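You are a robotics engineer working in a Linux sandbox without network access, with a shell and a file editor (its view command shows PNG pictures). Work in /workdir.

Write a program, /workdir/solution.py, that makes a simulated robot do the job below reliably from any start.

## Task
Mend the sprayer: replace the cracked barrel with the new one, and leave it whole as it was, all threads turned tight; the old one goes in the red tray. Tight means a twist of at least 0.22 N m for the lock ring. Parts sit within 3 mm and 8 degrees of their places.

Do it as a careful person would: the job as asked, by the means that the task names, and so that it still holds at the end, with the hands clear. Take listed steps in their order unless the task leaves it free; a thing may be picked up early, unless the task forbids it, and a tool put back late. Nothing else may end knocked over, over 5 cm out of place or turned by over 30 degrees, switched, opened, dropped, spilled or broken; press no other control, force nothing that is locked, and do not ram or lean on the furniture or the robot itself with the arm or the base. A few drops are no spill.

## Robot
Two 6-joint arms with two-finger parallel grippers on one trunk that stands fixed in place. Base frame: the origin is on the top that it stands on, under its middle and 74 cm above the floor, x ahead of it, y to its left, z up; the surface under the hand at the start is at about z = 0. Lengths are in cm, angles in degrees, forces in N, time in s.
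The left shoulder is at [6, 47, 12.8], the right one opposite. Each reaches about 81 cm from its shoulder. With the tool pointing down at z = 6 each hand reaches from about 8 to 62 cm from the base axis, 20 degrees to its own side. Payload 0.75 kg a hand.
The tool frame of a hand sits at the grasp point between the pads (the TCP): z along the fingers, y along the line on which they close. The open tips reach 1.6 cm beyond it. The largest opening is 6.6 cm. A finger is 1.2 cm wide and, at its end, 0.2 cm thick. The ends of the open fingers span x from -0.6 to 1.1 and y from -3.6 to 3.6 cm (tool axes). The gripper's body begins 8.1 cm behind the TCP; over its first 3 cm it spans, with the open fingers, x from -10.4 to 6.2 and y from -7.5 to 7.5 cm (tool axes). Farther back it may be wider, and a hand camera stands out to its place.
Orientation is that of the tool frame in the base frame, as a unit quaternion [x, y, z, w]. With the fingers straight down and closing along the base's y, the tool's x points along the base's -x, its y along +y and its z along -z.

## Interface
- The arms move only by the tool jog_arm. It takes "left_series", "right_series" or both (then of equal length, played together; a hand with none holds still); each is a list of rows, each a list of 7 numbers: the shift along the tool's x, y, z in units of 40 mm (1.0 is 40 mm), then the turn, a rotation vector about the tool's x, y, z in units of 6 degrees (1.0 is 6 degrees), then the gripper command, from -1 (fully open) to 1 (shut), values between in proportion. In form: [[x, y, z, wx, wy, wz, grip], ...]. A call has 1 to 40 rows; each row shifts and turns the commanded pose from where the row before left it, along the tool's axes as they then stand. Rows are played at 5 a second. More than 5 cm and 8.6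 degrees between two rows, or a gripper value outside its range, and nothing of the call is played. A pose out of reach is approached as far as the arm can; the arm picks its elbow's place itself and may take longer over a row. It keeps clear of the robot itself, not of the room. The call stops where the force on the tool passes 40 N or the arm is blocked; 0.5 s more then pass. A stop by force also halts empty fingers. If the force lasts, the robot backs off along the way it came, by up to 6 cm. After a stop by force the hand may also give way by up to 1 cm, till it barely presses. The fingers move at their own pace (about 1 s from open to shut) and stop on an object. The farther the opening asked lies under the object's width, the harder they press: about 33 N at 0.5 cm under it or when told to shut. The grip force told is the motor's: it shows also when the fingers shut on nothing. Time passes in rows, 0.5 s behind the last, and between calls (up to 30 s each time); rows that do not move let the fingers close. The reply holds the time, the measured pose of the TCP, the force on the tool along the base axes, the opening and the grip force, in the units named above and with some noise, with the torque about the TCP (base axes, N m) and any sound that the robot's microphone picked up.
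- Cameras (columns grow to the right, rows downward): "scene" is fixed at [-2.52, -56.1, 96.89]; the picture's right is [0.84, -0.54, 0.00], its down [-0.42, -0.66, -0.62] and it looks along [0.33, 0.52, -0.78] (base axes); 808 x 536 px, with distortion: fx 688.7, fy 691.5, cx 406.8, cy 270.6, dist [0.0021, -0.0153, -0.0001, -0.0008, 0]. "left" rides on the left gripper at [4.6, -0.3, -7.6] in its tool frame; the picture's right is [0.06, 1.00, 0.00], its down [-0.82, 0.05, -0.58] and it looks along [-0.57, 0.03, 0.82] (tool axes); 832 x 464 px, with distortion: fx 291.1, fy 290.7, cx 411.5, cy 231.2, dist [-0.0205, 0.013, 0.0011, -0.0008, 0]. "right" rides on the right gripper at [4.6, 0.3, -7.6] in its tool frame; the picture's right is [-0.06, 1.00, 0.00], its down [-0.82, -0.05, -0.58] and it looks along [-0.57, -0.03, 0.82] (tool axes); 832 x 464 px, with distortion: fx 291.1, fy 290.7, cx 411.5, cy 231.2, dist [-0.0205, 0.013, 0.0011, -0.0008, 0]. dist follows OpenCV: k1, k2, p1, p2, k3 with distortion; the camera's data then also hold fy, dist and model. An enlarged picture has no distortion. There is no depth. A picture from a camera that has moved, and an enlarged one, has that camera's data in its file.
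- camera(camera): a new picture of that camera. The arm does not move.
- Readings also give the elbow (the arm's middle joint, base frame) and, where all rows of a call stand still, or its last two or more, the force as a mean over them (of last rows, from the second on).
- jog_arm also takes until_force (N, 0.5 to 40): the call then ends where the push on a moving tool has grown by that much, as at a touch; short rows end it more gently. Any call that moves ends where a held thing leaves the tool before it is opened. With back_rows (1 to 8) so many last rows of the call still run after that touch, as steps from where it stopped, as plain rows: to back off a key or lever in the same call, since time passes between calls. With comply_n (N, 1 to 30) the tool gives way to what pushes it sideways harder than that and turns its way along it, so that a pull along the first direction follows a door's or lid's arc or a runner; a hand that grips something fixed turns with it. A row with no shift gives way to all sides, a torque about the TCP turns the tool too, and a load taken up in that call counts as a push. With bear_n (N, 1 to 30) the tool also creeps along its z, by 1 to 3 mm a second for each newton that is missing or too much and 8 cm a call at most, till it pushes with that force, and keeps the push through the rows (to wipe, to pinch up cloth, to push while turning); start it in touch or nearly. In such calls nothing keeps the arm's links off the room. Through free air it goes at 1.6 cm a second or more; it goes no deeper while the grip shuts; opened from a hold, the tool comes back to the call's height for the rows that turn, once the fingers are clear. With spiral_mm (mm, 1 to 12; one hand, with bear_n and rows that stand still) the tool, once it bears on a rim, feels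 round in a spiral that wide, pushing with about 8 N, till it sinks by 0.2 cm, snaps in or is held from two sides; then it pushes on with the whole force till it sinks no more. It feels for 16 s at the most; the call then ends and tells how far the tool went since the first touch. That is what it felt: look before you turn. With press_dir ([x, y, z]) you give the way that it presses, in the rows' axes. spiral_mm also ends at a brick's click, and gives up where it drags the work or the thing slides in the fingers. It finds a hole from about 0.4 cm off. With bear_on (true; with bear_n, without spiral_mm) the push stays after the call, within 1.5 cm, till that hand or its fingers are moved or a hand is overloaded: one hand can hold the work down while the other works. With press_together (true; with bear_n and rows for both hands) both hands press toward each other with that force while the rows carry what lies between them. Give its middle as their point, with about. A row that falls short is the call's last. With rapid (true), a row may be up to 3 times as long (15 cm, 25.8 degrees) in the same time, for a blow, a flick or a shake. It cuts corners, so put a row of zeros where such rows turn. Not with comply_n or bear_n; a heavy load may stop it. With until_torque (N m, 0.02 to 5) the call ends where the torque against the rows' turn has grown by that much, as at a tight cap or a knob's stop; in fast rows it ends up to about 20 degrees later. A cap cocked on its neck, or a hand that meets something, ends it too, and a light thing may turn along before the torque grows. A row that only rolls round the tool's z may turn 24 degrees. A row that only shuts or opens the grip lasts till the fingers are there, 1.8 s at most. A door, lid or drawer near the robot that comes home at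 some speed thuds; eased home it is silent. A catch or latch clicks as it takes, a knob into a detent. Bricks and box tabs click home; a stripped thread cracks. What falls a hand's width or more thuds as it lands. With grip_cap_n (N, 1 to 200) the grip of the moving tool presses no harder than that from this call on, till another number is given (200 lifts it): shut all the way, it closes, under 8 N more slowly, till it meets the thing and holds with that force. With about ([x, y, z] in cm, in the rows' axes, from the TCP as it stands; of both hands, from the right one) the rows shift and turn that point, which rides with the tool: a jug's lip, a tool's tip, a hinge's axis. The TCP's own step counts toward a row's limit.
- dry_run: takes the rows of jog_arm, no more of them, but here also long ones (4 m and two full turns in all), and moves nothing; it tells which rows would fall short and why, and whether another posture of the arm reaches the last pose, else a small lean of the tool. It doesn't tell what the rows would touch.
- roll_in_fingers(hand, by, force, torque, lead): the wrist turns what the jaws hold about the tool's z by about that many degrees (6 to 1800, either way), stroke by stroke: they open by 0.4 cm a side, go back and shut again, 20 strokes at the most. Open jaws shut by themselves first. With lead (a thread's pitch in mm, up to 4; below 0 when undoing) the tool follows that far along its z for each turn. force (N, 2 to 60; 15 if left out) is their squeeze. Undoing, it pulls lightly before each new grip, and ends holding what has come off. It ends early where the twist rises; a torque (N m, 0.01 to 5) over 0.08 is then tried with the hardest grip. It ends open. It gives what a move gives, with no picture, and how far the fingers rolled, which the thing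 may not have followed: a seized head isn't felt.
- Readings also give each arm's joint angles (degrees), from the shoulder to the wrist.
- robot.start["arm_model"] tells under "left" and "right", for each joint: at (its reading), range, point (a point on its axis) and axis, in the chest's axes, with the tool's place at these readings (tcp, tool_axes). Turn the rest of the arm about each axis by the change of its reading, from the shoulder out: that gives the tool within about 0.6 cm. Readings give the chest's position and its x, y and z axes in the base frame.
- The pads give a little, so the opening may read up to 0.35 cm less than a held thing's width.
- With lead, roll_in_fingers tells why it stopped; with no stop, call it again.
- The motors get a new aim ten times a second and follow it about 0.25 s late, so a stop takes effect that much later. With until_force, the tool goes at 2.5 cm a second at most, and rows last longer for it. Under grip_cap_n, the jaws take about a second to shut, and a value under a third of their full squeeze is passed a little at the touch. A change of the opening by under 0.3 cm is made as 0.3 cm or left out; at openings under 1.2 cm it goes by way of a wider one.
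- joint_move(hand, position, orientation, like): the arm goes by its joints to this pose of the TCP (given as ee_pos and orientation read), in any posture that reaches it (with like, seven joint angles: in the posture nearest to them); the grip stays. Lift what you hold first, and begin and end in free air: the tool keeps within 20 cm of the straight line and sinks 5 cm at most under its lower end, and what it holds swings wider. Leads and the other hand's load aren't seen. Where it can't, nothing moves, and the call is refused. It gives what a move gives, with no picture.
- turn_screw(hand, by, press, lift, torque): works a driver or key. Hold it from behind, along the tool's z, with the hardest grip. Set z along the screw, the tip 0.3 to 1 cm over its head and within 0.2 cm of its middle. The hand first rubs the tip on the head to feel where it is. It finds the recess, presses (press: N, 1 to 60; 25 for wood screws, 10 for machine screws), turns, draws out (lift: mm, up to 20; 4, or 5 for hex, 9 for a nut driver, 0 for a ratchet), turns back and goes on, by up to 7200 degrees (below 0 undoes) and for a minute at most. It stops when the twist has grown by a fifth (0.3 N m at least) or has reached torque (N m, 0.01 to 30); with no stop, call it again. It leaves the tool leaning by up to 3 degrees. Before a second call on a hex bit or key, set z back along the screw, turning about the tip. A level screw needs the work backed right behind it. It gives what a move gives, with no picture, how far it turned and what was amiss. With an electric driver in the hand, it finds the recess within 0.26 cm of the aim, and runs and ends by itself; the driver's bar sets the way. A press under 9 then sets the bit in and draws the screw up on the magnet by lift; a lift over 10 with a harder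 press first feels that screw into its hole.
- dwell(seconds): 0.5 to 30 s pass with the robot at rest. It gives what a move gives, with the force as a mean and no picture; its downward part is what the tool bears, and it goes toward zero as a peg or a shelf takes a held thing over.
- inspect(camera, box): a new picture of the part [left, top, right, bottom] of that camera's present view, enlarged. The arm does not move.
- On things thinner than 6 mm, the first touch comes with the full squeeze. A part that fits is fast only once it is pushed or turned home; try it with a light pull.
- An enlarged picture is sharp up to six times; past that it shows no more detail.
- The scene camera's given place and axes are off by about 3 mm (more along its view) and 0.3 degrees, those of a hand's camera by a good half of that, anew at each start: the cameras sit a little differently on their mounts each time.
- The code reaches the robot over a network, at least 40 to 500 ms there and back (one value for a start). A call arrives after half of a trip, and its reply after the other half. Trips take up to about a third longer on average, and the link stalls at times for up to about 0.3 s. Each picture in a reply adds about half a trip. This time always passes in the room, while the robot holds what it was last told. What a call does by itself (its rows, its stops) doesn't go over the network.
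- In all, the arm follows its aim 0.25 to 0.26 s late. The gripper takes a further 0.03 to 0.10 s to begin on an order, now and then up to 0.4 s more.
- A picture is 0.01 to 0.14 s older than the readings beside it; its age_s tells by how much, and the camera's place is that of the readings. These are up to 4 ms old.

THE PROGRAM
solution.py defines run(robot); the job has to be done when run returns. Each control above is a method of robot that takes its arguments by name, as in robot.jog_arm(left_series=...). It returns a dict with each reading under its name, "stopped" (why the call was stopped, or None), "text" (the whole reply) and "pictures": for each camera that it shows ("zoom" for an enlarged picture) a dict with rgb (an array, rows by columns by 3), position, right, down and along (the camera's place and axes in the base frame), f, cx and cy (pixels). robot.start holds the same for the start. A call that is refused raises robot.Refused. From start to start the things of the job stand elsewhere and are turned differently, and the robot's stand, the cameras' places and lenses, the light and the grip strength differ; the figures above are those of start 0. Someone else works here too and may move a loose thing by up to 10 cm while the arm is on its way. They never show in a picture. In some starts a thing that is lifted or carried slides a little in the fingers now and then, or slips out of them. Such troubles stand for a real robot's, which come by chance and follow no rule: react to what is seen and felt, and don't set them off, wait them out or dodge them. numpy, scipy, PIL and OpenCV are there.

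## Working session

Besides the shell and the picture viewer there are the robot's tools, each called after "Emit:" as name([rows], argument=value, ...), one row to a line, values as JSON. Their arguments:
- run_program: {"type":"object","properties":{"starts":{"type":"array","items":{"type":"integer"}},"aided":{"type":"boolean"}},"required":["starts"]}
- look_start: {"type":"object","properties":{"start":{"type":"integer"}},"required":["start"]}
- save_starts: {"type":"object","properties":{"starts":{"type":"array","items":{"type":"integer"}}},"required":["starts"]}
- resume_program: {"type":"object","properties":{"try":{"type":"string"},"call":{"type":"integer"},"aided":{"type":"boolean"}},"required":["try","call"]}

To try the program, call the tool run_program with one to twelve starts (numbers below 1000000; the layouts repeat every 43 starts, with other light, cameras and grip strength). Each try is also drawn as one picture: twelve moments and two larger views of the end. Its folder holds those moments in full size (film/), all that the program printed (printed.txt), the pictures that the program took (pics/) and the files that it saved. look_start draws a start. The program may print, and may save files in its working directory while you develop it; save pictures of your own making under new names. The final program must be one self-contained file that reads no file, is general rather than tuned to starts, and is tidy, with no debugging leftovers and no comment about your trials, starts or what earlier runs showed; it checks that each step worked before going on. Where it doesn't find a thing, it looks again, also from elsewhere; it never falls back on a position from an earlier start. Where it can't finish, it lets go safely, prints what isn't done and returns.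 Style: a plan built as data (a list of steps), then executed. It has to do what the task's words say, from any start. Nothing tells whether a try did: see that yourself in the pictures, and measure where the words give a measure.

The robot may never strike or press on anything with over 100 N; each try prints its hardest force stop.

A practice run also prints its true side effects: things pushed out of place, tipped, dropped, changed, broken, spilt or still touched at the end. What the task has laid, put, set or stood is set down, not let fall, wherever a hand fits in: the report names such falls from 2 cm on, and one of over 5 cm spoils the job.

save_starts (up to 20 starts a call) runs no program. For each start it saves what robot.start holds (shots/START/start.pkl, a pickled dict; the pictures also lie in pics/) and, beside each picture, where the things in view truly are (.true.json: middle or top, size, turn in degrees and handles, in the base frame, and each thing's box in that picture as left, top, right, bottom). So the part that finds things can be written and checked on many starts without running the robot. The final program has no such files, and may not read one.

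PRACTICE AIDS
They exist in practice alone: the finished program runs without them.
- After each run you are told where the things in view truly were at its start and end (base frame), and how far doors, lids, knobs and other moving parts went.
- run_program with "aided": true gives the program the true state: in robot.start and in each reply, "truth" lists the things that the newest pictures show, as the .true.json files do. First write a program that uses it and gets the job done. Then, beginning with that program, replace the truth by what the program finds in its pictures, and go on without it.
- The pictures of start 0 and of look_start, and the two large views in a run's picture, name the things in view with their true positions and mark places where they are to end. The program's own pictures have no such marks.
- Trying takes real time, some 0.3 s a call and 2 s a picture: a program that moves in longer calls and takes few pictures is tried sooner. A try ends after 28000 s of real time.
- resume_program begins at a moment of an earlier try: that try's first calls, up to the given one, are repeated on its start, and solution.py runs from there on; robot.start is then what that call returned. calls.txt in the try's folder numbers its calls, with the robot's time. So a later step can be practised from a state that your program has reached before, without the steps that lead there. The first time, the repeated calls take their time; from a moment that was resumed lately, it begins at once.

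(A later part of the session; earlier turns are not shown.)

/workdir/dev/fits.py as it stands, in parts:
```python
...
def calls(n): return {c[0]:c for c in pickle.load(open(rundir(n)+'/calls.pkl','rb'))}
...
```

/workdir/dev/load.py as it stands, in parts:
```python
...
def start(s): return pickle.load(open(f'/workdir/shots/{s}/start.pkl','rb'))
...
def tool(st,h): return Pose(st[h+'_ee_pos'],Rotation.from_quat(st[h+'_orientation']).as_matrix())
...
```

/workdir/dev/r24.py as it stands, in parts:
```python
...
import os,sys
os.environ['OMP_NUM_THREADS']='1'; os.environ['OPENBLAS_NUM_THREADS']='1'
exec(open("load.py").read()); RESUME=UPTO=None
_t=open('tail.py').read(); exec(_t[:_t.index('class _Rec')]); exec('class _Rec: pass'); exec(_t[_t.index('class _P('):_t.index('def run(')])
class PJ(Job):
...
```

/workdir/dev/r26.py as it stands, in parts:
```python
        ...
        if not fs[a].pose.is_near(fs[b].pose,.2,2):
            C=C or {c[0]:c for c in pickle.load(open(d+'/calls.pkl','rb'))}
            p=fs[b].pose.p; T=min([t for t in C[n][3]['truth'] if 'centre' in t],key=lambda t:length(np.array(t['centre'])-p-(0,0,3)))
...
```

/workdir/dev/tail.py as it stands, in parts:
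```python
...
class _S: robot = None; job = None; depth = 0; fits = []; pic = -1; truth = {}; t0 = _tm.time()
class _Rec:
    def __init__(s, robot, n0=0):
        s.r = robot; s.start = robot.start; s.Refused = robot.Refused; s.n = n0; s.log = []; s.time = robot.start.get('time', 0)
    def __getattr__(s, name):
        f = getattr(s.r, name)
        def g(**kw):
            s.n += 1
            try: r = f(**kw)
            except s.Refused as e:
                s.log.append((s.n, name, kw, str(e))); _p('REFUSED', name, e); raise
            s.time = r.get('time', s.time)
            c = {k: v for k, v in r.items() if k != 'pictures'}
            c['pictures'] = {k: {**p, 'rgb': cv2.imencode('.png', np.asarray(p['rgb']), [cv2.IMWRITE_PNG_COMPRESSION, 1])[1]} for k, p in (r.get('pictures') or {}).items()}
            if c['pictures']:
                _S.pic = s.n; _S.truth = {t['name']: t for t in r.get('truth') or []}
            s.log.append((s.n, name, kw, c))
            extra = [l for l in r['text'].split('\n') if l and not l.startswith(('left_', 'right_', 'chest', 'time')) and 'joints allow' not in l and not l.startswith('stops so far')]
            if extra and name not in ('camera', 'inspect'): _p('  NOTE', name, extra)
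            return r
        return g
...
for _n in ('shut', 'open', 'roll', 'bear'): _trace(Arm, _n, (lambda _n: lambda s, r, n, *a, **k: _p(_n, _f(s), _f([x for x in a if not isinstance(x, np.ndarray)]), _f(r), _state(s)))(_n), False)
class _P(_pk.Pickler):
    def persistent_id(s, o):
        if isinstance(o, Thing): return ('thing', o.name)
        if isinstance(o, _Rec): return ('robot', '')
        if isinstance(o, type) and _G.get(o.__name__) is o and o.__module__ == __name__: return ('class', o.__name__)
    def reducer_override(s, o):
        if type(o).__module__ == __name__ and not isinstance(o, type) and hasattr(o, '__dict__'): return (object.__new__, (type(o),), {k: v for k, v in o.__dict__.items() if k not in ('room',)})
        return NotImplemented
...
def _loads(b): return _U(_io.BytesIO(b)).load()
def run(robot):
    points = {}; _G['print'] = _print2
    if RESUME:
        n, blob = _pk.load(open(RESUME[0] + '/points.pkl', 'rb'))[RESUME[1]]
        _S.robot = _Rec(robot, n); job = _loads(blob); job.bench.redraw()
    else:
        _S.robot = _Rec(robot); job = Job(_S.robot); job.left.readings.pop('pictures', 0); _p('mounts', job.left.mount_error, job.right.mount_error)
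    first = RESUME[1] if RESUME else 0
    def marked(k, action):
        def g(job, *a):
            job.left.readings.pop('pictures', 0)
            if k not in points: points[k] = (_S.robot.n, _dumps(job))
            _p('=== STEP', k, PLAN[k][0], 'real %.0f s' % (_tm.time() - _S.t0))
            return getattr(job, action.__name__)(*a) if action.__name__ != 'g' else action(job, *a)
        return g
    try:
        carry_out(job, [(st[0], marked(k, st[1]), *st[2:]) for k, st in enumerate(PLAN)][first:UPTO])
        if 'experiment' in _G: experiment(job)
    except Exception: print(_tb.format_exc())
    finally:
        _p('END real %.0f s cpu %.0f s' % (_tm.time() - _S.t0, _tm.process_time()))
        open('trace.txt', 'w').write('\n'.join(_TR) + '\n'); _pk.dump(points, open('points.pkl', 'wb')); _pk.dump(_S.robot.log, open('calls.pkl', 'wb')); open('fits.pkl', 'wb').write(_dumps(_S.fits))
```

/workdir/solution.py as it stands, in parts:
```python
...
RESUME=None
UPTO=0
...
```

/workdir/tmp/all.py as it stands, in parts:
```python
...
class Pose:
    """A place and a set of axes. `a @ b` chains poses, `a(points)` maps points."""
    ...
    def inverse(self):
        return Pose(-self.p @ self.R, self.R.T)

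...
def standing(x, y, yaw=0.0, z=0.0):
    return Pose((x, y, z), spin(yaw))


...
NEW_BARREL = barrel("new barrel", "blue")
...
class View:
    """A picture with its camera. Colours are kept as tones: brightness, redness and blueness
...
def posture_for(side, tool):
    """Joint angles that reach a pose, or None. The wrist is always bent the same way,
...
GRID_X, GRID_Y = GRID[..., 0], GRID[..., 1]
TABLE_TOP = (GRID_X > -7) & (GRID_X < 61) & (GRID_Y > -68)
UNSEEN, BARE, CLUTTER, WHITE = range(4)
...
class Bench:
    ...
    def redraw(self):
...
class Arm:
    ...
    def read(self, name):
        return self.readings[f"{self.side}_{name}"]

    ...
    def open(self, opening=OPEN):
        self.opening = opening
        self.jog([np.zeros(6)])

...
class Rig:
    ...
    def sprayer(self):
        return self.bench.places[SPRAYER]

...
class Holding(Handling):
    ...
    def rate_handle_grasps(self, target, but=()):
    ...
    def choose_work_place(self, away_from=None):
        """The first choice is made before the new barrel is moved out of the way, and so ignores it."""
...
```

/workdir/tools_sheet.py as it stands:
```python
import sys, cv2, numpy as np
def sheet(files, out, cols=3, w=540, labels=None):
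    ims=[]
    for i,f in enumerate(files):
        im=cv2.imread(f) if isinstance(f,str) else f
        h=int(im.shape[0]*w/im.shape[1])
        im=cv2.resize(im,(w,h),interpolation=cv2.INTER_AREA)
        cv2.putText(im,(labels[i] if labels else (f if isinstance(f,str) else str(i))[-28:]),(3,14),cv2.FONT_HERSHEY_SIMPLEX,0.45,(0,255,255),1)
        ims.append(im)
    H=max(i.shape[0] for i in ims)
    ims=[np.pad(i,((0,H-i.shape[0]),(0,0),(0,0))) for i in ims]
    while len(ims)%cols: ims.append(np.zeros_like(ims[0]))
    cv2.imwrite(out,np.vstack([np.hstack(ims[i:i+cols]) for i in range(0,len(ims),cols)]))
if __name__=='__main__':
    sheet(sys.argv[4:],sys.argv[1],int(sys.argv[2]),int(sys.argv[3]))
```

```bash
cd /workdir/dev && cat > st.py <<'E'
import os,sys
os.environ['OMP_NUM_THREADS']='1'; os.environ['OPENBLAS_NUM_THREADS']='1'
exec(open("load.py").read()); RESUME=UPTO=None
_t=open('tail.py').read(); exec(_t[:_t.index('class _Rec')]); exec('class _Rec: pass'); exec(_t[_t.index('class _P('):_t.index('def run(')])
def state(d,step):
    job=_loads(pickle.load(open(d+'/points.pkl','rb'))[step][1])
    for a in job.arms: a.__dict__.setdefault('misses',[])
    job.bench.redraw(); return job
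def things(d):
    T=[]
    for n,name,kw,r in pickle.load(open(d+'/calls.pkl','rb'))[:14]:
        if not isinstance(r,str): T+=r.get('truth') or []
    return T
def chart_image(b):
    col=np.array([(60,60,60),(170,170,170),(0,0,200),(255,255,255)],np.uint8)
    im=np.ascontiguousarray(cv2.resize(col[b.ground][::-1,::-1],None,fx=3,fy=3,interpolation=cv2.INTER_NEAREST)); return im
def px(p): return (int((75-p[1])*3+1),int((75-p[0])*3+1))
E
cat > r29.py <<'E'
exec(open('st.py').read())
ims=[];labels=[]
ds=['/workdir/runs/033_start27']+sorted(glob.glob('/workdir/runs/031_*'))+sorted(glob.glob('/workdir/runs/033_*'))[:2]+['/workdir/runs/033_start30']
for d in ds:
    job=state(d,1); b=job.bench; im=chart_image(b)
    cv2.line(im,px((b.back,75)),px((b.back,-75)),(0,255,0),1)
    for t in things(d):
        if t['name']=='leaflet' and t['centre'][2]<20:
            P=standing(*t['centre'][:2],t['yaw']); s=t['size']; cv2.polylines(im,[np.array([px(P((i*s[0]/2,j*s[1]/2,0))) for i,j in((-1,-1),(-1,1),(1,1),(1,-1))])],True,(255,128,0),1)
    cv2.circle(im,px(job.sprayer.p),15,(0,255,255),1); cv2.line(im,px(job.sprayer.p),px(job.sprayer((9,0,0))),(0,255,255),1)
    ims.append(im); labels.append(d[-12:])
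print([t for t in things(ds[0]) if t['name']=='leaflet'][:2])
sheet(ims,'/workdir/tmp/a.png',4,453,labels)
job=state(ds[0],1); print(job.bench.back)
for back in (41,43,45,47,50):
    job.bench.back=back; job.bench.redraw(); r=job.rate_handle_grasps(job.sprayer,[NEW_BARREL]); print(back,r.reshape(11,4)[:3].ravel())
    try: job.work_place=None; job.choose_work_place(); print(job.work_place.p,job.work_place.yaw)
    except Trouble as e: print(e)
E
python3 r29.py
```

```text
[{'name': 'leaflet', 'centre': [61.5, -40.0, 13.3], 'size': [42.0, 19.3, 26.5], 'yaw': -90.0, 'tilt': 0, 'foot_top_z': [0.0, 26.5]}, {'name': 'leaflet', 'centre': [61.5, -40.0, 13.3], 'size': [42.0, 19.3, 26.5], 'yaw': -90.0, 'tilt': 0, 'foot_top_z': [0.0, 26.5]}]
40.774764158411216
41 [-inf -inf -inf -inf -inf -inf -inf -inf -inf -inf -inf -inf]
there is no place where both hands reach the sprayer
43 [-inf -inf -inf -inf -inf -inf -inf -inf -inf -inf -inf -inf]
there is no place where both hands reach the sprayer
45 [ -inf  -inf  -inf  -inf -1.82  -inf  -inf  -inf  -inf  -inf  -inf  -inf]
[28. 13.  0.] -20.33293752779036
47 [ -inf  -inf  -inf  -inf -1.11  -inf  -inf  -inf  -inf  -inf  -inf  -inf]
[28. 13.  0.] -20.33293752779036
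50 [ -inf  -inf  -inf  -inf -1.11  -inf  -inf  -inf -0.33  -inf  -inf  -inf]
[28. 13.  0.] -20.33293752779036
```

View /workdir/tmp/a.png

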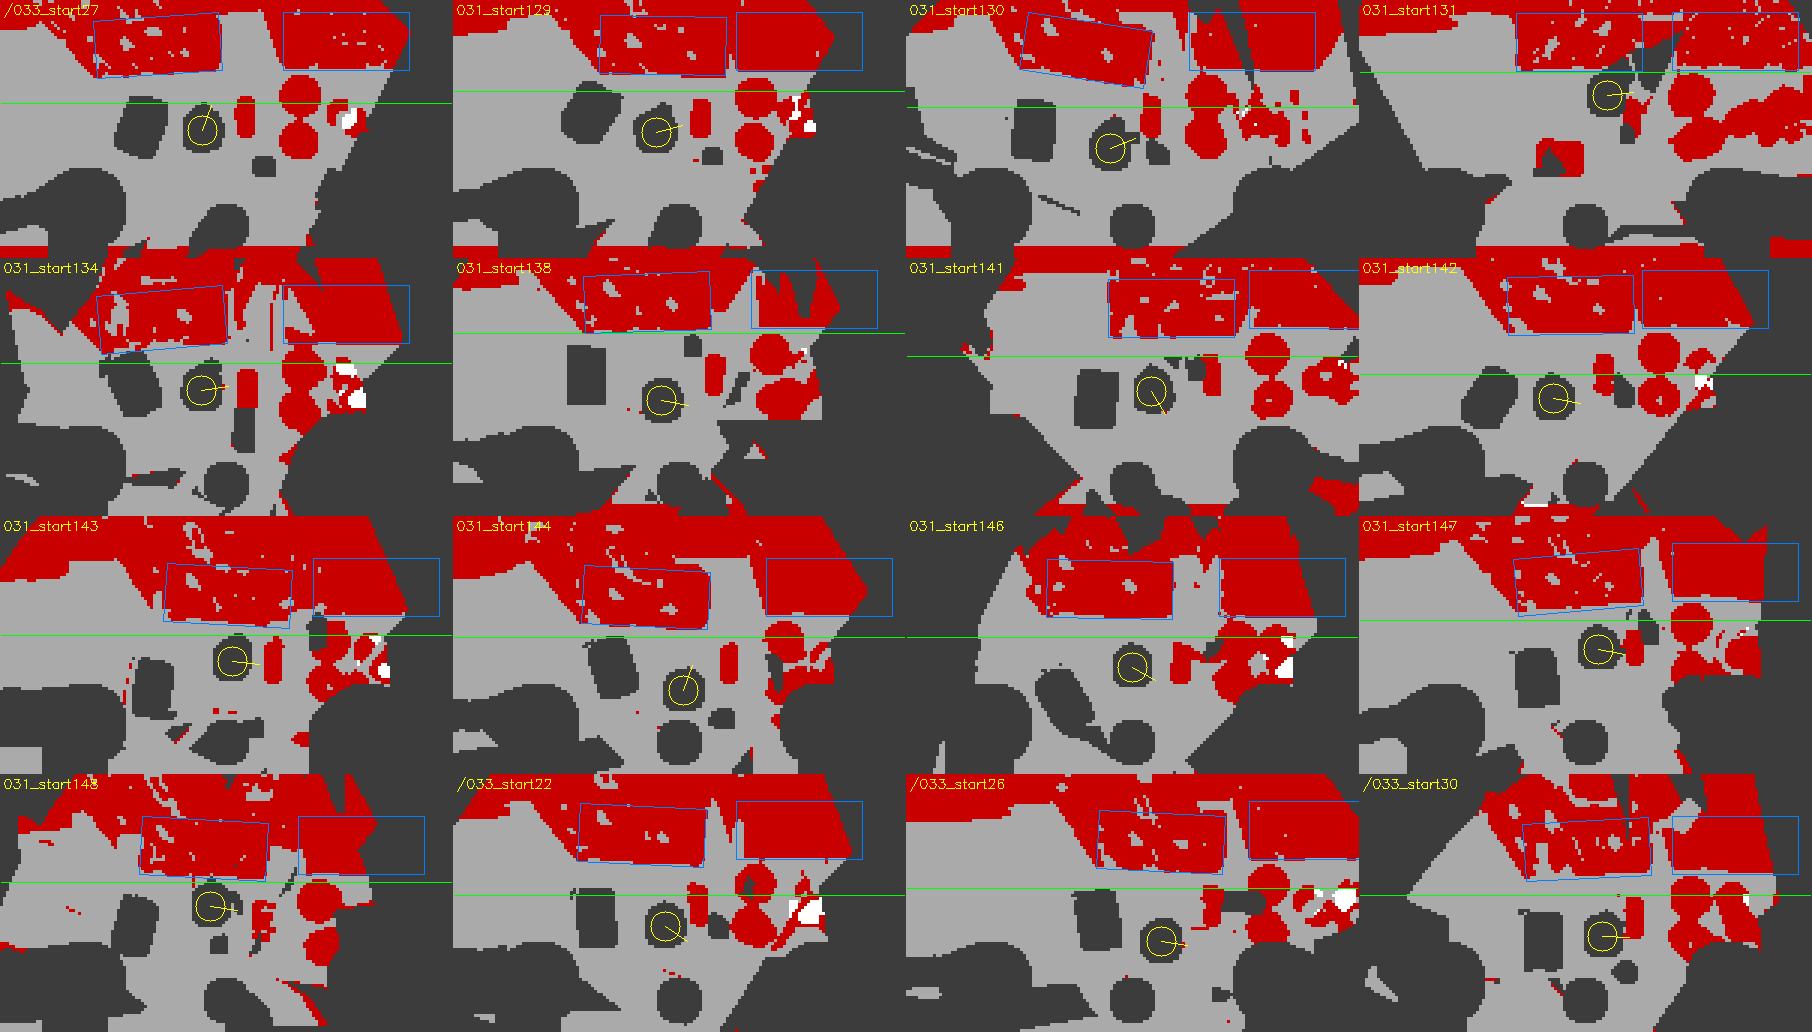

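```bash
cd /workdir
cd dev && cat > r30.py <<'E'
exec(open('st.py').read())
def depth(b):
    bare = ndimage.binary_opening(b.ground == BARE, np.ones((5, 5))) & TABLE_TOP
    return np.percentile((bare * GRID_X).max(axis=0)[np.abs(GRID_Y[0] - 10) < 30], 25) - 3
FOOT={}
rows=[]
for d in sorted(glob.glob('/workdir/runs/02[2-7]_*')+glob.glob('/workdir/runs/03[13]_*')):
    try: P=pickle.load(open(d+'/points.pkl','rb'))
    except Exception: continue
    if 1 not in P: continue
    lay=int(d.split('start')[1])%43
    for t in things(d):
        if t['name']=='leaflet' and t['centre'][2]<20:
            S=standing(*t['centre'][:2],t['yaw']); s=t['size']
            FOOT[lay]=min(FOOT.get(lay,99),min(S((i*s[0]/2,j*s[1]/2,0))[0] for i in(-1,1) for j in(-1,1)))
    ds=[]
    for k in P:
        if k:
            b=_loads(P[k][1]).bench; ds.append(depth(b))
            if k==1: back=b.back
    rows.append((lay,d[-12:],back,ds[0],max(ds)))
for lay,d,back,d0,dm in sorted(rows): print(lay,d,'foot %.1f back %.1f chart %.1f max %.1f  margin %.1f'%(FOOT[lay],back,d0,dm,FOOT[lay]-dm))
E
python3 r30.py
```

```text
0 /025_start43 foot 50.1 back 45.0 chart 47.0 max 47.0  margin 3.1
0 031_start129 foot 50.1 back 45.0 chart 46.0 max 46.0  margin 4.1
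1 /024_start44 foot 45.7 back 39.4 chart 45.0 max 45.0  margin 0.7
1 /027_start87 foot 45.7 back 39.3 chart 46.0 max 46.0  margin -0.3
1 031_start130 foot 45.7 back 39.3 chart 45.0 max 45.0  margin 0.7
2 /024_start45 foot 51.6 back 51.2 chart 33.5 max 41.0  margin 10.6
2 /027_start88 foot 51.6 back 51.2 chart 44.0 max 46.5  margin 5.1
2 031_start131 foot 51.6 back 51.2 chart 33.5 max 46.5  margin 5.1
3 /024_start46 foot 46.3 back 42.2 chart 44.0 max 45.0  margin 1.3
3 /025_start46 foot 46.3 back 42.3 chart 44.0 max 45.0  margin 1.3
3 /027_start89 foot 46.3 back 42.4 chart 46.0 max 46.0  margin 0.3
4 /024_start47 foot 49.6 back 41.7 chart 47.0 max 47.0  margin 2.6
4 /025_start47 foot 49.6 back 41.6 chart 47.0 max 47.0  margin 2.6
4 s/023_start4 foot 49.6 back 41.8 chart 47.0 max 47.0  margin 2.6
5 /024_start48 foot 43.2 back 40.2 chart 42.0 max 42.0  margin 1.2
5 /027_start91 foot 43.2 back 40.3 chart 35.5 max 42.0  margin 1.2
5 031_start134 foot 43.2 back 40.2 chart 43.0 max 43.0  margin 0.2
6 /023_start49 foot 50.3 back 37.8 chart 48.0 max 48.0  margin 2.3
6 /027_start92 foot 50.3 back 38.1 chart 47.0 max 47.0  margin 3.3
7 /023_start50 foot 45.2 back 41.2 chart 42.0 max 42.0  margin 3.2
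7 /024_start50 foot 45.2 back 41.3 chart 42.0 max 42.0  margin 3.2
7 /025_start50 foot 45.2 back 41.2 chart 42.0 max 42.0  margin 3.2
8 /023_start51 foot 35.8 back 35.0 chart 33.5 max 33.5  margin 2.3
8 /024_start51 foot 35.8 back 35.0 chart 33.5 max 33.5  margin 2.3
8 /027_start94 foot 35.8 back 35.0 chart 17.0 max 20.5  margin 15.3
9 /025_start52 foot 50.0 back 50.1 chart 47.0 max 48.0  margin 2.0
9 031_start138 foot 50.0 back 50.3 chart 47.5 max 48.0  margin 2.0
10 /023_start53 foot 50.5 back 49.0 chart 48.0 max 48.0  margin 2.5
10 /024_start53 foot 50.5 back 49.0 chart 48.0 max 48.0  margin 2.5
10 /027_start96 foot 50.5 back 48.9 chart 47.0 max 47.0  margin 3.5
11 /025_start54 foot 42.5 back 40.3 chart 40.0 max 40.0  margin 2.5
11 /027_start97 foot 42.5 back 40.6 chart 39.0 max 39.0  margin 3.5
12 /023_start12 foot 49.0 back 42.3 chart 46.0 max 46.0  margin 3.0
12 /024_start55 foot 49.0 back 42.6 chart 46.0 max 47.0  margin 2.0
12 /027_start98 foot 49.0 back 42.5 chart 47.0 max 47.0  margin 2.0
12 031_start141 foot 49.0 back 42.5 chart 45.5 max 45.5  margin 3.5
13 /025_start56 foot 49.4 back 35.9 chart 46.0 max 46.0  margin 3.4
13 031_start142 foot 49.4 back 36.4 chart 47.0 max 47.0  margin 2.4
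14 /023_start14 foot 38.0 back 35.7 chart 35.0 max 35.0  margin 3.0
14 /025_start57 foot 38.0 back 35.9 chart 37.0 max 37.0  margin 1.0
14 031_start143 foot 38.0 back 35.7 chart 37.0 max 37.0  margin 1.0
15 /023_start15 foot 37.4 back 35.0 chart 36.0 max 36.0  margin 1.4
15 /024_start58 foot 37.4 back 35.0 chart 34.0 max 34.0  margin 3.4
15 /025_start58 foot 37.4 back 35.0 chart 34.0 max 34.0  margin 3.4
15 027_start101 foot 37.4 back 35.0 chart 35.0 max 35.0  margin 2.4
15 031_start144 foot 37.4 back 35.0 chart 34.0 max 34.0  margin 3.4
16 /023_start16 foot 48.8 back 43.3 chart 46.0 max 46.0  margin 2.8
16 /024_start16 foot 48.8 back 43.2 chart 46.0 max 46.0  margin 2.8
16 /025_start59 foot 48.8 back 43.1 chart 45.5 max 46.0  margin 2.8
17 /023_start17 foot 40.7 back 35.0 chart 38.0 max 38.0  margin 2.7
17 /024_start60 foot 40.7 back 35.0 chart 38.0 max 38.0  margin 2.7
17 027_start103 foot 40.7 back 35.0 chart 38.0 max 38.0  margin 2.7
17 031_start146 foot 40.7 back 35.0 chart 38.0 max 38.0  margin 2.7
18 /023_start18 foot 41.8 back 40.0 chart 40.0 max 40.0  margin 1.8
18 /025_start61 foot 41.8 back 40.1 chart 40.0 max 40.0  margin 1.8
18 027_start104 foot 41.8 back 40.0 chart 40.0 max 41.0  margin 0.8
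18 031_start147 foot 41.8 back 40.4 chart 41.0 max 41.0  margin 0.8
19 /023_start19 foot 39.6 back 39.1 chart 38.0 max 38.0  margin 1.6
19 /025_start62 foot 39.6 back 39.0 chart 36.0 max 36.0  margin 3.6
19 031_start148 foot 39.6 back 39.3 chart 31.0 max 38.0  margin 1.6
22 /033_start22 foot 44.1 back 35.0 chart 42.0 max 42.0  margin 2.1
26 /033_start26 foot 41.8 back 37.2 chart 40.0 max 40.0  margin 1.8
27 /033_start27 foot 49.0 back 40.8 chart 47.0 max 47.0  margin 2.0
30 /033_start30 foot 39.4 back 35.0 chart 38.5 max 38.5  margin 0.9
```

```bash
cd /workdir/dev && cat > r31.py <<'E'
from load import *
d='/workdir/runs/032_start%s/pics/'%sys.argv[1]; lo,hi=int(sys.argv[2]),int(sys.argv[3])
st=start(0); cams={h:tool(st,h).inverse()@View(st['pictures'][h]).pose for h in('left','right')}
ims=[];labels=[]
for f in sorted(glob.glob(d+'*.json')):
    n=int(f.split('/')[-1][:3]); h=f.split('_')[-1][:-5]
    if not lo<=n<=hi or h not in ('left','right','scene'): continue
    j=json.load(open(f))
    if h!='scene':
        P=Pose(j['position'],Rotation.from_matrix(np.array([j['right'],j['down'],j['along']]).T).as_matrix())@cams[h].inverse()
        print(n,h,P.p,'tilt %.1f'%P.tilt,posture_for(h,P))
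    if len(sys.argv)<5 or str(n) in sys.argv[4:]: ims.append(cv2.imread(f[:-4]+'png')); labels.append(str(n))
sheet(ims,'/workdir/tmp/a.png',4,416,labels)
E
python3 r31.py 22 70 175; sed -n 70,125p ../runs/032_start22/calls.txt | tr '\n' ';'; ls ../runs/032_start22/film
```

```text
71 left [30.18 41.22  6.56] tilt 178.1 [-14.95 -10.89 135.09   2.25  56.27  45.33]
78 left [30.39 41.62  9.02] tilt 177.5 [-14.25 -14.45 133.05   2.61  60.48  46.29]
81 left [26.41 10.8  24.35] tilt 176.0 [-62.52  11.33  72.49   4.06  96.27 -12.65]
83 left [26.65 10.71 22.16] tilt 176.1 [-62.24  11.57  76.33   3.93  92.4  -12.24]
94 left [12.92 22.94 13.03] tilt 177.3 [-76.12 -17.12 127.09   2.89  70.2   13.8 ]
103 left [12.75 22.99 15.11] tilt 177.2 [-76.49 -19.02 124.56   2.86  74.03  14.25]
105 left [26.46 10.77 22.41] tilt 176.9 [-61.96  10.51  77.31   2.96  91.37 149.26]
108 left [26.51 10.5  20.29] tilt 176.9 [-62.09  10.99  80.67   2.99  87.51 148.97]
119 left [26.51 10.49 21.51] tilt 176.9 [-62.14  11.24  77.99   3.08  90.29 149.92]
122 left [26.79 10.39 20.49] tilt 176.6 [-61.96  11.29  79.89   3.26  87.79 149.4 ]
133 left [26.62 10.38 21.65] tilt 176.7 [-62.17  11.47  77.42   3.26  90.53 149.63]
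135 left [26.86 10.26 20.41] tilt 176.9 [-61.85  11.93  79.14   3.06  88.36 149.31]
144 left [26.85 10.03 18.3 ] tilt 176.9 [ -62.     12.33   82.61    3.03   84.2  -150.12]
153 left [29.95 53.13  5.98] tilt 179.0 [ 13.6  -10.8  136.32   1.15  54.29 -45.37]
161 left [29.28 53.33  7.57] tilt 175.8 [ 13.39 -16.24 137.98   2.7   54.67 -45.92]
163 left [27.08 10.46 21.57] tilt 176.0 [-61.91  12.25  76.52   4.    91.32  -9.51]
166 left [26.57  9.76 20.25] tilt 177.4 [-62.3   12.73  78.3    2.59  88.66 -10.06]
70 127.9 s jog_arm;71 132.5 s jog_arm;72 135.5 s jog_arm;73 136.8 s jog_arm;74 140.4 s jog_arm;75 140.5 s camera;76 142.2 s jog_arm;77 143.1 s jog_arm;78 147.1 s jog_arm;79 150.1 s jog_arm;80 151.4 s jog_arm;81 153.7 s jog_arm;82 153.8 s camera;83 158.2 s jog_arm;84 158.3 s camera;85 160.0 s jog_arm;86 160.1 s camera;87 161.9 s jog_arm;88 163.1 s jog_arm;89 164.8 s jog_arm;90 167.6 s jog_arm;91 171.8 s jog_arm;92 172.8 s jog_arm;93 174.9 s jog_arm;94 178.5 s jog_arm;95 179.3 s jog_arm;96 179.4 s camera;97 181.1 s jog_arm;98 181.2 s camera;99 183.1 s jog_arm;100 184.3 s jog_arm;101 185.7 s jog_arm;102 188.3 s jog_arm;103 192.6 s jog_arm;104 193.6 s jog_arm;105 195.6 s jog_arm;106 199.4 s jog_arm;107 200.2 s jog_arm;108 200.3 s camera;109 201.9 s jog_arm;110 202.1 s camera;111 203.7 s jog_arm;112 204.9 s jog_arm;113 206.4 s jog_arm;114 209.0 s jog_arm;115 213.2 s jog_arm;116 215.4 s jog_arm;117 215.6 s camera;118 216.7 s jog_arm;119 219.1 s jog_arm;120 220.4 s jog_arm;121 222.8 s jog_arm;122 224.4 s jog_arm;123 225.2 s jog_arm;124 225.4 s camera;125 231.0 s jog_arm;00_0s.png
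01_27s.png
02_51s.png
03_84s.png
04_106s.png
05_136s.png
06_172s.png
07_215s.png
08_267s.png
09_373s.png
10_462s.png
11_541s.png
```

```bash
cd /workdir; ls; wc -l src/*.py; cat src/e_kin.py
```

```text
dev
pics
runs
shots
solution.py
src
start0
tmp
tools_sheet.py
  118 src/a_geom.py
   94 src/b_shapes.py
  145 src/c_parts.py
  209 src/d_vision.py
  139 src/e_kin.py
  163 src/f_bench.py
  180 src/g_arm.py
  224 src/h_rig.py
  160 src/i_handling.py
  191 src/j_sprayer.py
  362 src/k_job.py
 1985 total


# ---------------------------------------------------------------- the robot's build

SHOULDERS = {"left": vec(6, 47, 12.8), "right": vec(6, -47, 12.8)}
MIRRORS = {"left": vec(-1, 1, 1, -1, 1, -1), "right": np.ones(6)}
UPPER_ARM, FOREARM, HAND, ELBOW_BEND = 30.59, 30.0, 19.98, 11.25
JOINT_LOW, JOINT_HIGH = vec(-120, -95, 26, -165, 14, -168), vec(120, 64, 165, 165, 120, 168)
JOINT_STEPS = vec(2.5, 2.5, 3, 6, 6, 10)
OPEN = 6.6
CAMERA_PLACE = vec(4.6, 0, -7.6)

# Balls (x, y, z, radius) that cover the gripper, in its tool frame; a finger's y counts from its pad.
FINGER_BALLS = np.array([(0.1, 0.2, 1.1, 0.6), (0, 0.4, -0.2, 0.85), (0, 0.8, -1.8, 1.15),
                         (0, 1.3, -3.7, 1.6), (0, 2.0, -6.2, 2.2)])
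PALM_BALLS = np.array([(4.4, 0, -8.8, 1.9), (-8.0, 0, -10.4, 3.0), (-4.5, 0, -11.5, 2.4), (0, 0, -14.0, 3.6),
                       (0, 0, -18.0, 3.6)] + [(0, y, -10.4, 3.2) for y in (-4.8, 0, 4.8)])
# What a finger and its mount hide from the hand's camera.
FINGER_HULLS = [np.array([(0.7, 0, 1.6), (-0.6, 0, 1.6), (0.7, 0.2, 1.6), (1.45, 3.0, -3.6),
                          (-2.0, 0.5, -6.5), (-2.0, 3.0, -6.5)]),
                np.array([(1.85, 1.8, -3.8), (1.85, 6.5, -3.8), (-2.0, 1.8, -6.5), (-2.0, 7.0, -6.5)])]
# The edge of a finger as that camera sees it.
FINGER_EDGE = np.array([(1.18, 2.06, -1.0), (0.88, 0.05, 1.6), (-0.1, 0, 1.6), (-0.62, 0, -1.5)])
# The camera post between the arms, and the arms' feet.
TRUNK = [Cone((0, 0, 0), (0, 0, 9.5), 5.3, 4.2, "black"), Cone((0, 0, 8), (-16.5, 0, 56.5), 3.0, 3.0, "black"),
         Cone((-15.5, 0, 56), (-12.5, 0, 73), 4.0, 8.0, "black")]
for _foot in SHOULDERS.values():
    TRUNK += [Cone(_foot * (1, 1, 0), _foot * (1, 1, 0.7), 11.5, 5.0, "black"),
              Block(_foot * (1, 1, 0) - (21, 5.5, 0), _foot * (1, 1, 0) + (0, 5.5, 4.5), "black")]


def mount_error(view, opening):
    """How far a hand's camera sits off its given place, by where the dark fingers show in its view
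    (taken in the tool's axes). None if they don't stand out."""
    along = np.tile(np.diff(FINGER_EDGE, axis=0), (8, 1))
    shares = np.linspace(0.12, 0.88, 8).repeat(3)[:, None]
    points = np.tile(FINGER_EDGE[:-1], (8, 1)) + shares * along + (0, opening / 2, 0)
    points, along = np.vstack([points, points * (1, -1, 1)]), np.vstack([along, along * (-1, 1, -1)])
    normals = unit(view.project(points + 0.01 * along) - view.project(points))[:, ::-1] * (-1, 1)
    error = np.zeros(3)
    for step, count, gap in ((0.15, 6, 3.0), (0.05, 3, 1.5), (0.015, 3, 1.0)):
        trials = error + step * np.array(list(itertools.product(range(-count, count + 1), repeat=3)))
        pixels = view.project(points - trials[:, None])
        steps = (view.sample(pixels + gap * normals) - view.sample(pixels - gap * normals))[..., 0]
        scores = np.sqrt(steps.clip(0)).mean(axis=1)
        error = trials[scores.argmax()]
    return error if scores.max() > 0.33 else None


def about(axis, angles):
    """Rotations about y (axis 1) or z (axis 2), one for each angle."""
    i, j = (axis + 1) % 3, (axis + 2) % 3
    R = np.tile(np.eye(3), (len(angles), 1, 1))
    R[:, i, i] = R[:, j, j] = np.cos(np.radians(angles))
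    R[:, j, i] = np.sin(np.radians(angles))
    R[:, i, j] = -R[:, j, i]
    return R


def links(side, postures):
    """Top of the upper arm, elbow, wrist, TCP and tool axes for rows of six joint angles."""
    q = np.atleast_2d(postures).T
    swung = about(2, q[0])
    top = SHOULDERS[side] + UPPER_ARM * (swung @ about(1, q[1]))[:, :, 2]
    elbow = SHOULDERS[side] + UPPER_ARM * (swung @ about(1, q[1] + ELBOW_BEND))[:, :, 2]
    forearm = swung @ about(1, q[1] + q[2])
    wrist = elbow + FOREARM * forearm[:, :, 2]
    axes = forearm @ about(2, q[3]) @ about(1, q[4]) @ about(2, q[5])
    return top, elbow, wrist, wrist + HAND * axes[:, :, 2], axes


def tool_at(side, posture):
    tcp, axes = links(side, posture)[3:]
    return Pose(tcp[0], axes[0])


def posture_for(side, tool):
    """Joint angles that reach a pose, or None. The wrist is always bent the same way,
    so that it never has to pass its dead point."""
    wrist = tool.p - HAND * tool.axis - SHOULDERS[side]
    cosine = (wrist @ wrist - UPPER_ARM ** 2 - FOREARM ** 2) / (2 * UPPER_ARM * FOREARM)
    if abs(cosine) > 1:
        return None
    bend = np.arccos(cosine)
    lean = (np.arctan2(length(wrist[:2]), wrist[2])
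            - np.arctan2(FOREARM * np.sin(bend), UPPER_ARM + FOREARM * np.cos(bend)))
    arm = vec(bearing(wrist), np.degrees(lean) - ELBOW_BEND, np.degrees(bend) + ELBOW_BEND)
    M = (spin(arm[0]) @ turn([0, arm[1] + arm[2], 0])).T @ tool.R
    hand = vec(bearing(M[:, 2]), np.degrees(np.arccos(np.clip(M[2, 2], -1, 1))), bearing(M[2] * (-1, 1, 0)))
    posture = np.r_[arm, hand]
    return posture if (posture > JOINT_LOW).all() and (posture < JOINT_HIGH).all() else None


def postures_for(side, tools):
    """The postures through a row of poses, or None if the arm can't go smoothly through them all."""
    postures = []
    for tool in tools:
        posture = posture_for(side, tool)
        if posture is None or postures and np.abs(posture - postures[-1]).max() > 50:
            return None
        postures.append(posture)
    return np.array(postures)


def strain(postures):
    """How near a row of postures comes to the joints' limits, and how twisted it is."""
    margins = np.minimum(postures - JOINT_LOW, JOINT_HIGH - postures)
    return float(((15 - margins).clip(0).sum(axis=1) / 10 + np.abs(postures[:, 3:6:2]).sum(axis=1) / 300).max())


def lifted(side, posture, height, drawn_in):
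    """A posture with the hand at least so high, and drawn toward the shoulder as far as that takes."""
    tool = tool_at(side, posture)
    inward = unit((SHOULDERS[side] - tool.p) * (1, 1, 0))
    for distance in range(drawn_in, 32, 2):
        found = posture_for(side, tool.raised(max(0, height - tool.p[2])).shifted(distance * inward))
        if found is not None:
            return found
    return posture


def along_corners(corners):
    """Postures on the straight lines from each corner to the next, about 2 cm of the tool's way apart."""
    return np.vstack([np.linspace(a, b, int(np.abs((b - a) / JOINT_STEPS).max()) + 2)
                      for a, b in zip(corners, corners[1:])])


def arm_balls(side, postures, opening, load=()):
    """Balls that cover the arm in each posture: the fingers first, then the load, then the rest."""
    top, elbow, wrist, tcp, axes = links(side, postures)
    finger = FINGER_BALLS + (0, opening / 2, 0, 0)
    local = np.vstack([finger, finger * (1, -1, 1, 1), np.reshape(load, (-1, 4)), PALM_BALLS])
    hand = tcp[:, None] + local[:, :3] @ axes.transpose(0, 2, 1)
    shares = np.linspace(0, 1, 7)[None, :, None]
    forearm = wrist[:, None] + shares * (elbow - wrist)[:, None]
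    upper = top[:, None] + shares * (SHOULDERS[side] - top)[:, None]
    centres = np.concatenate([hand, forearm, upper], axis=1)
    radii = np.r_[local[:, 3], 3.6, 4.4, 4.4, 3.8, 3.8, 4.4, 5.4, 4.6, [3.6] * 6]
    return np.concatenate([centres, np.broadcast_to(radii[:, None], centres.shape[:2] + (1,))], axis=2)
```

```bash
cd /workdir; cat src/f_bench.py
```

```text
# ---------------------------------------------------------------- what is known of the table

CORNER = vec(-10, -75, 0)
GRID = CORNER + np.stack(np.meshgrid(np.arange(86), np.arange(151), [0], indexing="ij"), axis=-1)[:, :, 0]
GRID_X, GRID_Y = GRID[..., 0], GRID[..., 1]
TABLE_TOP = (GRID_X > -7) & (GRID_X < 61) & (GRID_Y > -68)
UNSEEN, BARE, CLUTTER, WHITE = range(4)
GROUND_HEIGHTS = vec(2.5, 0.0, 4.4, 9.0)
LEAFLET_SLOPE, LEAFLET_HEIGHT, HEADROOM, SHELF_HEIGHT = 1.8, 27.5, 42, 51


def cells(points):
    """Indices of the grid cells under some points."""
    at = np.rint(np.asarray(points)[..., :2] - CORNER[:2]).astype(int)
    return at[..., 0].clip(0, GRID.shape[0] - 1), at[..., 1].clip(0, GRID.shape[1] - 1)


def covers(placed, view, points):
    """Which points are, in a view, in line with one of some placed shapes."""
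    depths = cast(placed, view.pose.p, unit(points - view.pose.p).reshape(-1, 3))[0]
    return np.isfinite(depths).reshape(points.shape[:-1])


def shows_paint(tones, shown, name):
    """Which cells have about the tones of a paint, counted from those of the table round them."""
    plain = (shown & (np.linalg.norm(tones, axis=2) < 0.13)).astype(np.float32)
    tones = tones - cv2.blur(tones * plain[..., None], (17, 17)) / (cv2.blur(plain, (17, 17))[..., None] + 0.02)
    paint = vec(*PAINTS[name])
    return ((np.linalg.norm((tones - paint) * (0.7, 1, 1), axis=2) < 0.1 + 0.35 * length(paint))
            & (tones @ paint > 0.3 * paint @ paint))


def best(fits, count=1):
    return sorted(fits, key=lambda fit: -fit.merit)[:count]


class Bench:
    """The places of the things of the job, the heights of the parts `fitted` in the sprayer, where `lost`
    parts last were, and a map of whatever else is on the table. Behind `back`, past the farthest thing,
    leaflets may lean and shelves may hang."""

    def __init__(self):
        self.places, self.lost = {}, {}
        self.fitted = {part: part.seat for part in ASSEMBLED}
        self.charts = {"scene": np.zeros(GRID_X.shape, int), "hand": np.zeros(GRID_X.shape, int)}
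        self.back = 35.0
        self.redraw()

    def shape(self, thing):
        if thing is not SPRAYER:
            return thing.shape
        return SPRAYER.shape + [solid.raised(height) for part, height in self.fitted.items() for solid in part.shape]

    def placed(self, *but):
        return [(self.shape(thing), pose) for thing, pose in self.places.items() if thing not in but]

    def note(self, thing, pose):
        self.places[thing] = pose
        self.lost.pop(thing, None)
        far = pose(thing.middle)[0] + thing.radius + 2.5
        if far > self.back + 0.5:
            self.back = far
            self.redraw()

    def lose(self, part):
        if part in self.places:
            self.lost.setdefault(part, self.places.pop(part))

    def last_pose(self, thing):
        return self.lost.get(thing) or self.places.get(thing)

    def weigh(self, view, thing, fit):
        """Take from a fit's merit what speaks against it: a part that floats or is sunk in the table,
        and any thing that is far from where it last was, or is turned over."""
        middle, before, doubt = fit.pose(thing.middle), self.last_pose(thing), 0.0
        if isinstance(thing, Part):
            distance = length(middle - view.pose.p)
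            doubt += ((middle[2] - thing.level(fit.pose.tilt) + 0.005 * distance) / (0.3 + 0.09 * distance)) ** 2
        if before:
            doubt += min(0.009 * length((middle - before(thing.middle))[:2]), 0.2)
            doubt += 0.05 * (angle_between(fit.pose.axis, before.axis) > 45)
        fit.merit *= np.exp(-doubt)
        return fit

    def open_ground(self, view):
        """The cells that a view shows from high enough, with no known thing before them."""
        covered = ndimage.binary_dilation(covers(self.placed() + [(TRUNK, Pose())], view, GRID), np.ones((3, 3)), 2)
        return view.shows(GRID) & (unit(GRID - view.pose.p)[..., 2] < -0.45) & ~covered

    def table_tone(self, view):
        """The tones of the bare table in a view, or None if too little of it shows."""
        middle = self.open_ground(view) & TABLE_TOP & (GRID_X < self.back) & (GRID_Y > -30)
        return np.median(view.sample(view.project(GRID))[middle], axis=0) if middle.sum() > 80 else None

    def chart(self, view, source):
        table = self.table_tone(view)
        if table is None:
            return
        bright, red, blue = np.moveaxis(cv2.medianBlur(view.sample(view.project(GRID)) - table, 3), -1, 0)
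        tint = np.hypot(red, blue)
        white = (tint < 0.25) & (bright > 0.02) & (bright + 2 * red > 0.11)
        bare = (tint < 0.06) & (bright > -0.3) & ~white
        solid = ndimage.binary_opening(~bare, np.ones((2, 2)))
        seen = self.open_ground(view)
        self.charts[source][seen] = np.where(solid, np.where(white, WHITE, CLUTTER), BARE)[seen]
        self.redraw()

    def redraw(self):
        self.ground = np.where(self.charts["scene"] != UNSEEN, self.charts["scene"], self.charts["hand"])
        self.ground[(self.ground == WHITE) & (GRID_X > self.back)] = CLUTTER
        leaflets = (LEAFLET_SLOPE * (GRID_X - self.back)).clip(0, LEAFLET_HEIGHT)
        heights = np.maximum(GROUND_HEIGHTS[self.ground], leaflets)
        heights[~TABLE_TOP & (GRID_X > 0)] = HEADROOM
        self.room = ndimage.distance_transform_edt(np.arange(HEADROOM) + 0.5 > heights[..., None]) - 0.5
        usable = TABLE_TOP & (GRID_X <= self.back)
        self.bare_within = ndimage.distance_transform_edt(usable & (self.ground == BARE))
        self.free_within = ndimage.distance_transform_edt(usable & (self.ground <= BARE))

    def distances(self, points, but=()):
        """How far each point is from the known things and the robot's trunk."""
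        flat = points.reshape(-1, 3)
        each = [distance_to(shape, pose, flat) for shape, pose in self.placed(*but) + [(TRUNK, Pose())]]
        return np.min(each, axis=0).reshape(points.shape[:-1])

    def room_at(self, points):
        """How far each point is from the table, from a shelf and from what is only charted."""
        indices = np.moveaxis(points - CORNER - 0.5 * UP, -1, 0)
        charted = ndimage.map_coordinates(self.room, indices, order=1, mode="nearest")
        shelf = np.linalg.norm((vec(min(self.back + 3, 50), SHELF_HEIGHT) - points[..., ::2]).clip(0), axis=-1)
        return np.min([charted, shelf, points[..., 2]], axis=0)

    def hunt(self, view, thing, within):
        """Search a view for a thing, so far from the camera: where its colour shows, in every way that it can rest."""
        shape, others, table = self.shape(thing), self.placed(thing), self.table_tone(view)
        if table is None:
            return NO_FIT

        def trial(pose):
            edges = Edges(view, shape, pose, others, step=0.6)
            if len(edges) < 10:
                return Fit(pose)
            quality = edges.best_shift(view, 4.0 * view.scale(pose(thing.middle)))[1]
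            return self.weigh(view, thing, Fit(pose, quality, edges.share))

        fits = [NO_FIT]
        for height in {thing.ways_to_rest(0, 0)[k](thing.middle)[2] for k in (0, -1)}:
            points = GRID + height * UP
            shown = view.shows(points) & ~covers([(TRUNK, Pose())], view, points)
            alike = shown & shows_paint(view.sample(view.project(points)) - table, shown, thing.paint)
            marked = alike & TABLE_TOP & (GRID_X < 54) & (np.linalg.norm(GRID - view.pose.p, axis=2) < within)
            mass = cv2.GaussianBlur(marked.astype(float), (0, 0), 2.0) - 1e-5 * np.hypot(GRID_X - 30.1, GRID_Y - 0.3)
            peaks = (mass == ndimage.maximum_filter(mass, 5)) & (mass > 0.07)
            choices = [[pose for pose in thing.ways_to_rest(*spot[:2]) if abs(pose(thing.middle)[2] - height) < 0.1]
                       for spot in GRID[peaks][np.argsort(-mass[peaks])[:30]]]
            choices.sort(key=lambda poses: -max(trial(pose).merit for pose in poses[::5]))
            for start in best([trial(pose) for poses in choices[:6] for pose in poses], 6):
                fit = fit_outline(view, shape, start.pose, start.pose(thing.middle), (4, 0.4, 1.5, 15), 4.0, others)
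                covered = shown & covers([(shape, fit.pose)], view, points)
                if (alike & covered).sum() > 0.12 * covered.sum():
                    fits.append(self.weigh(view, thing, fit))
        return best(fits)[0]
```

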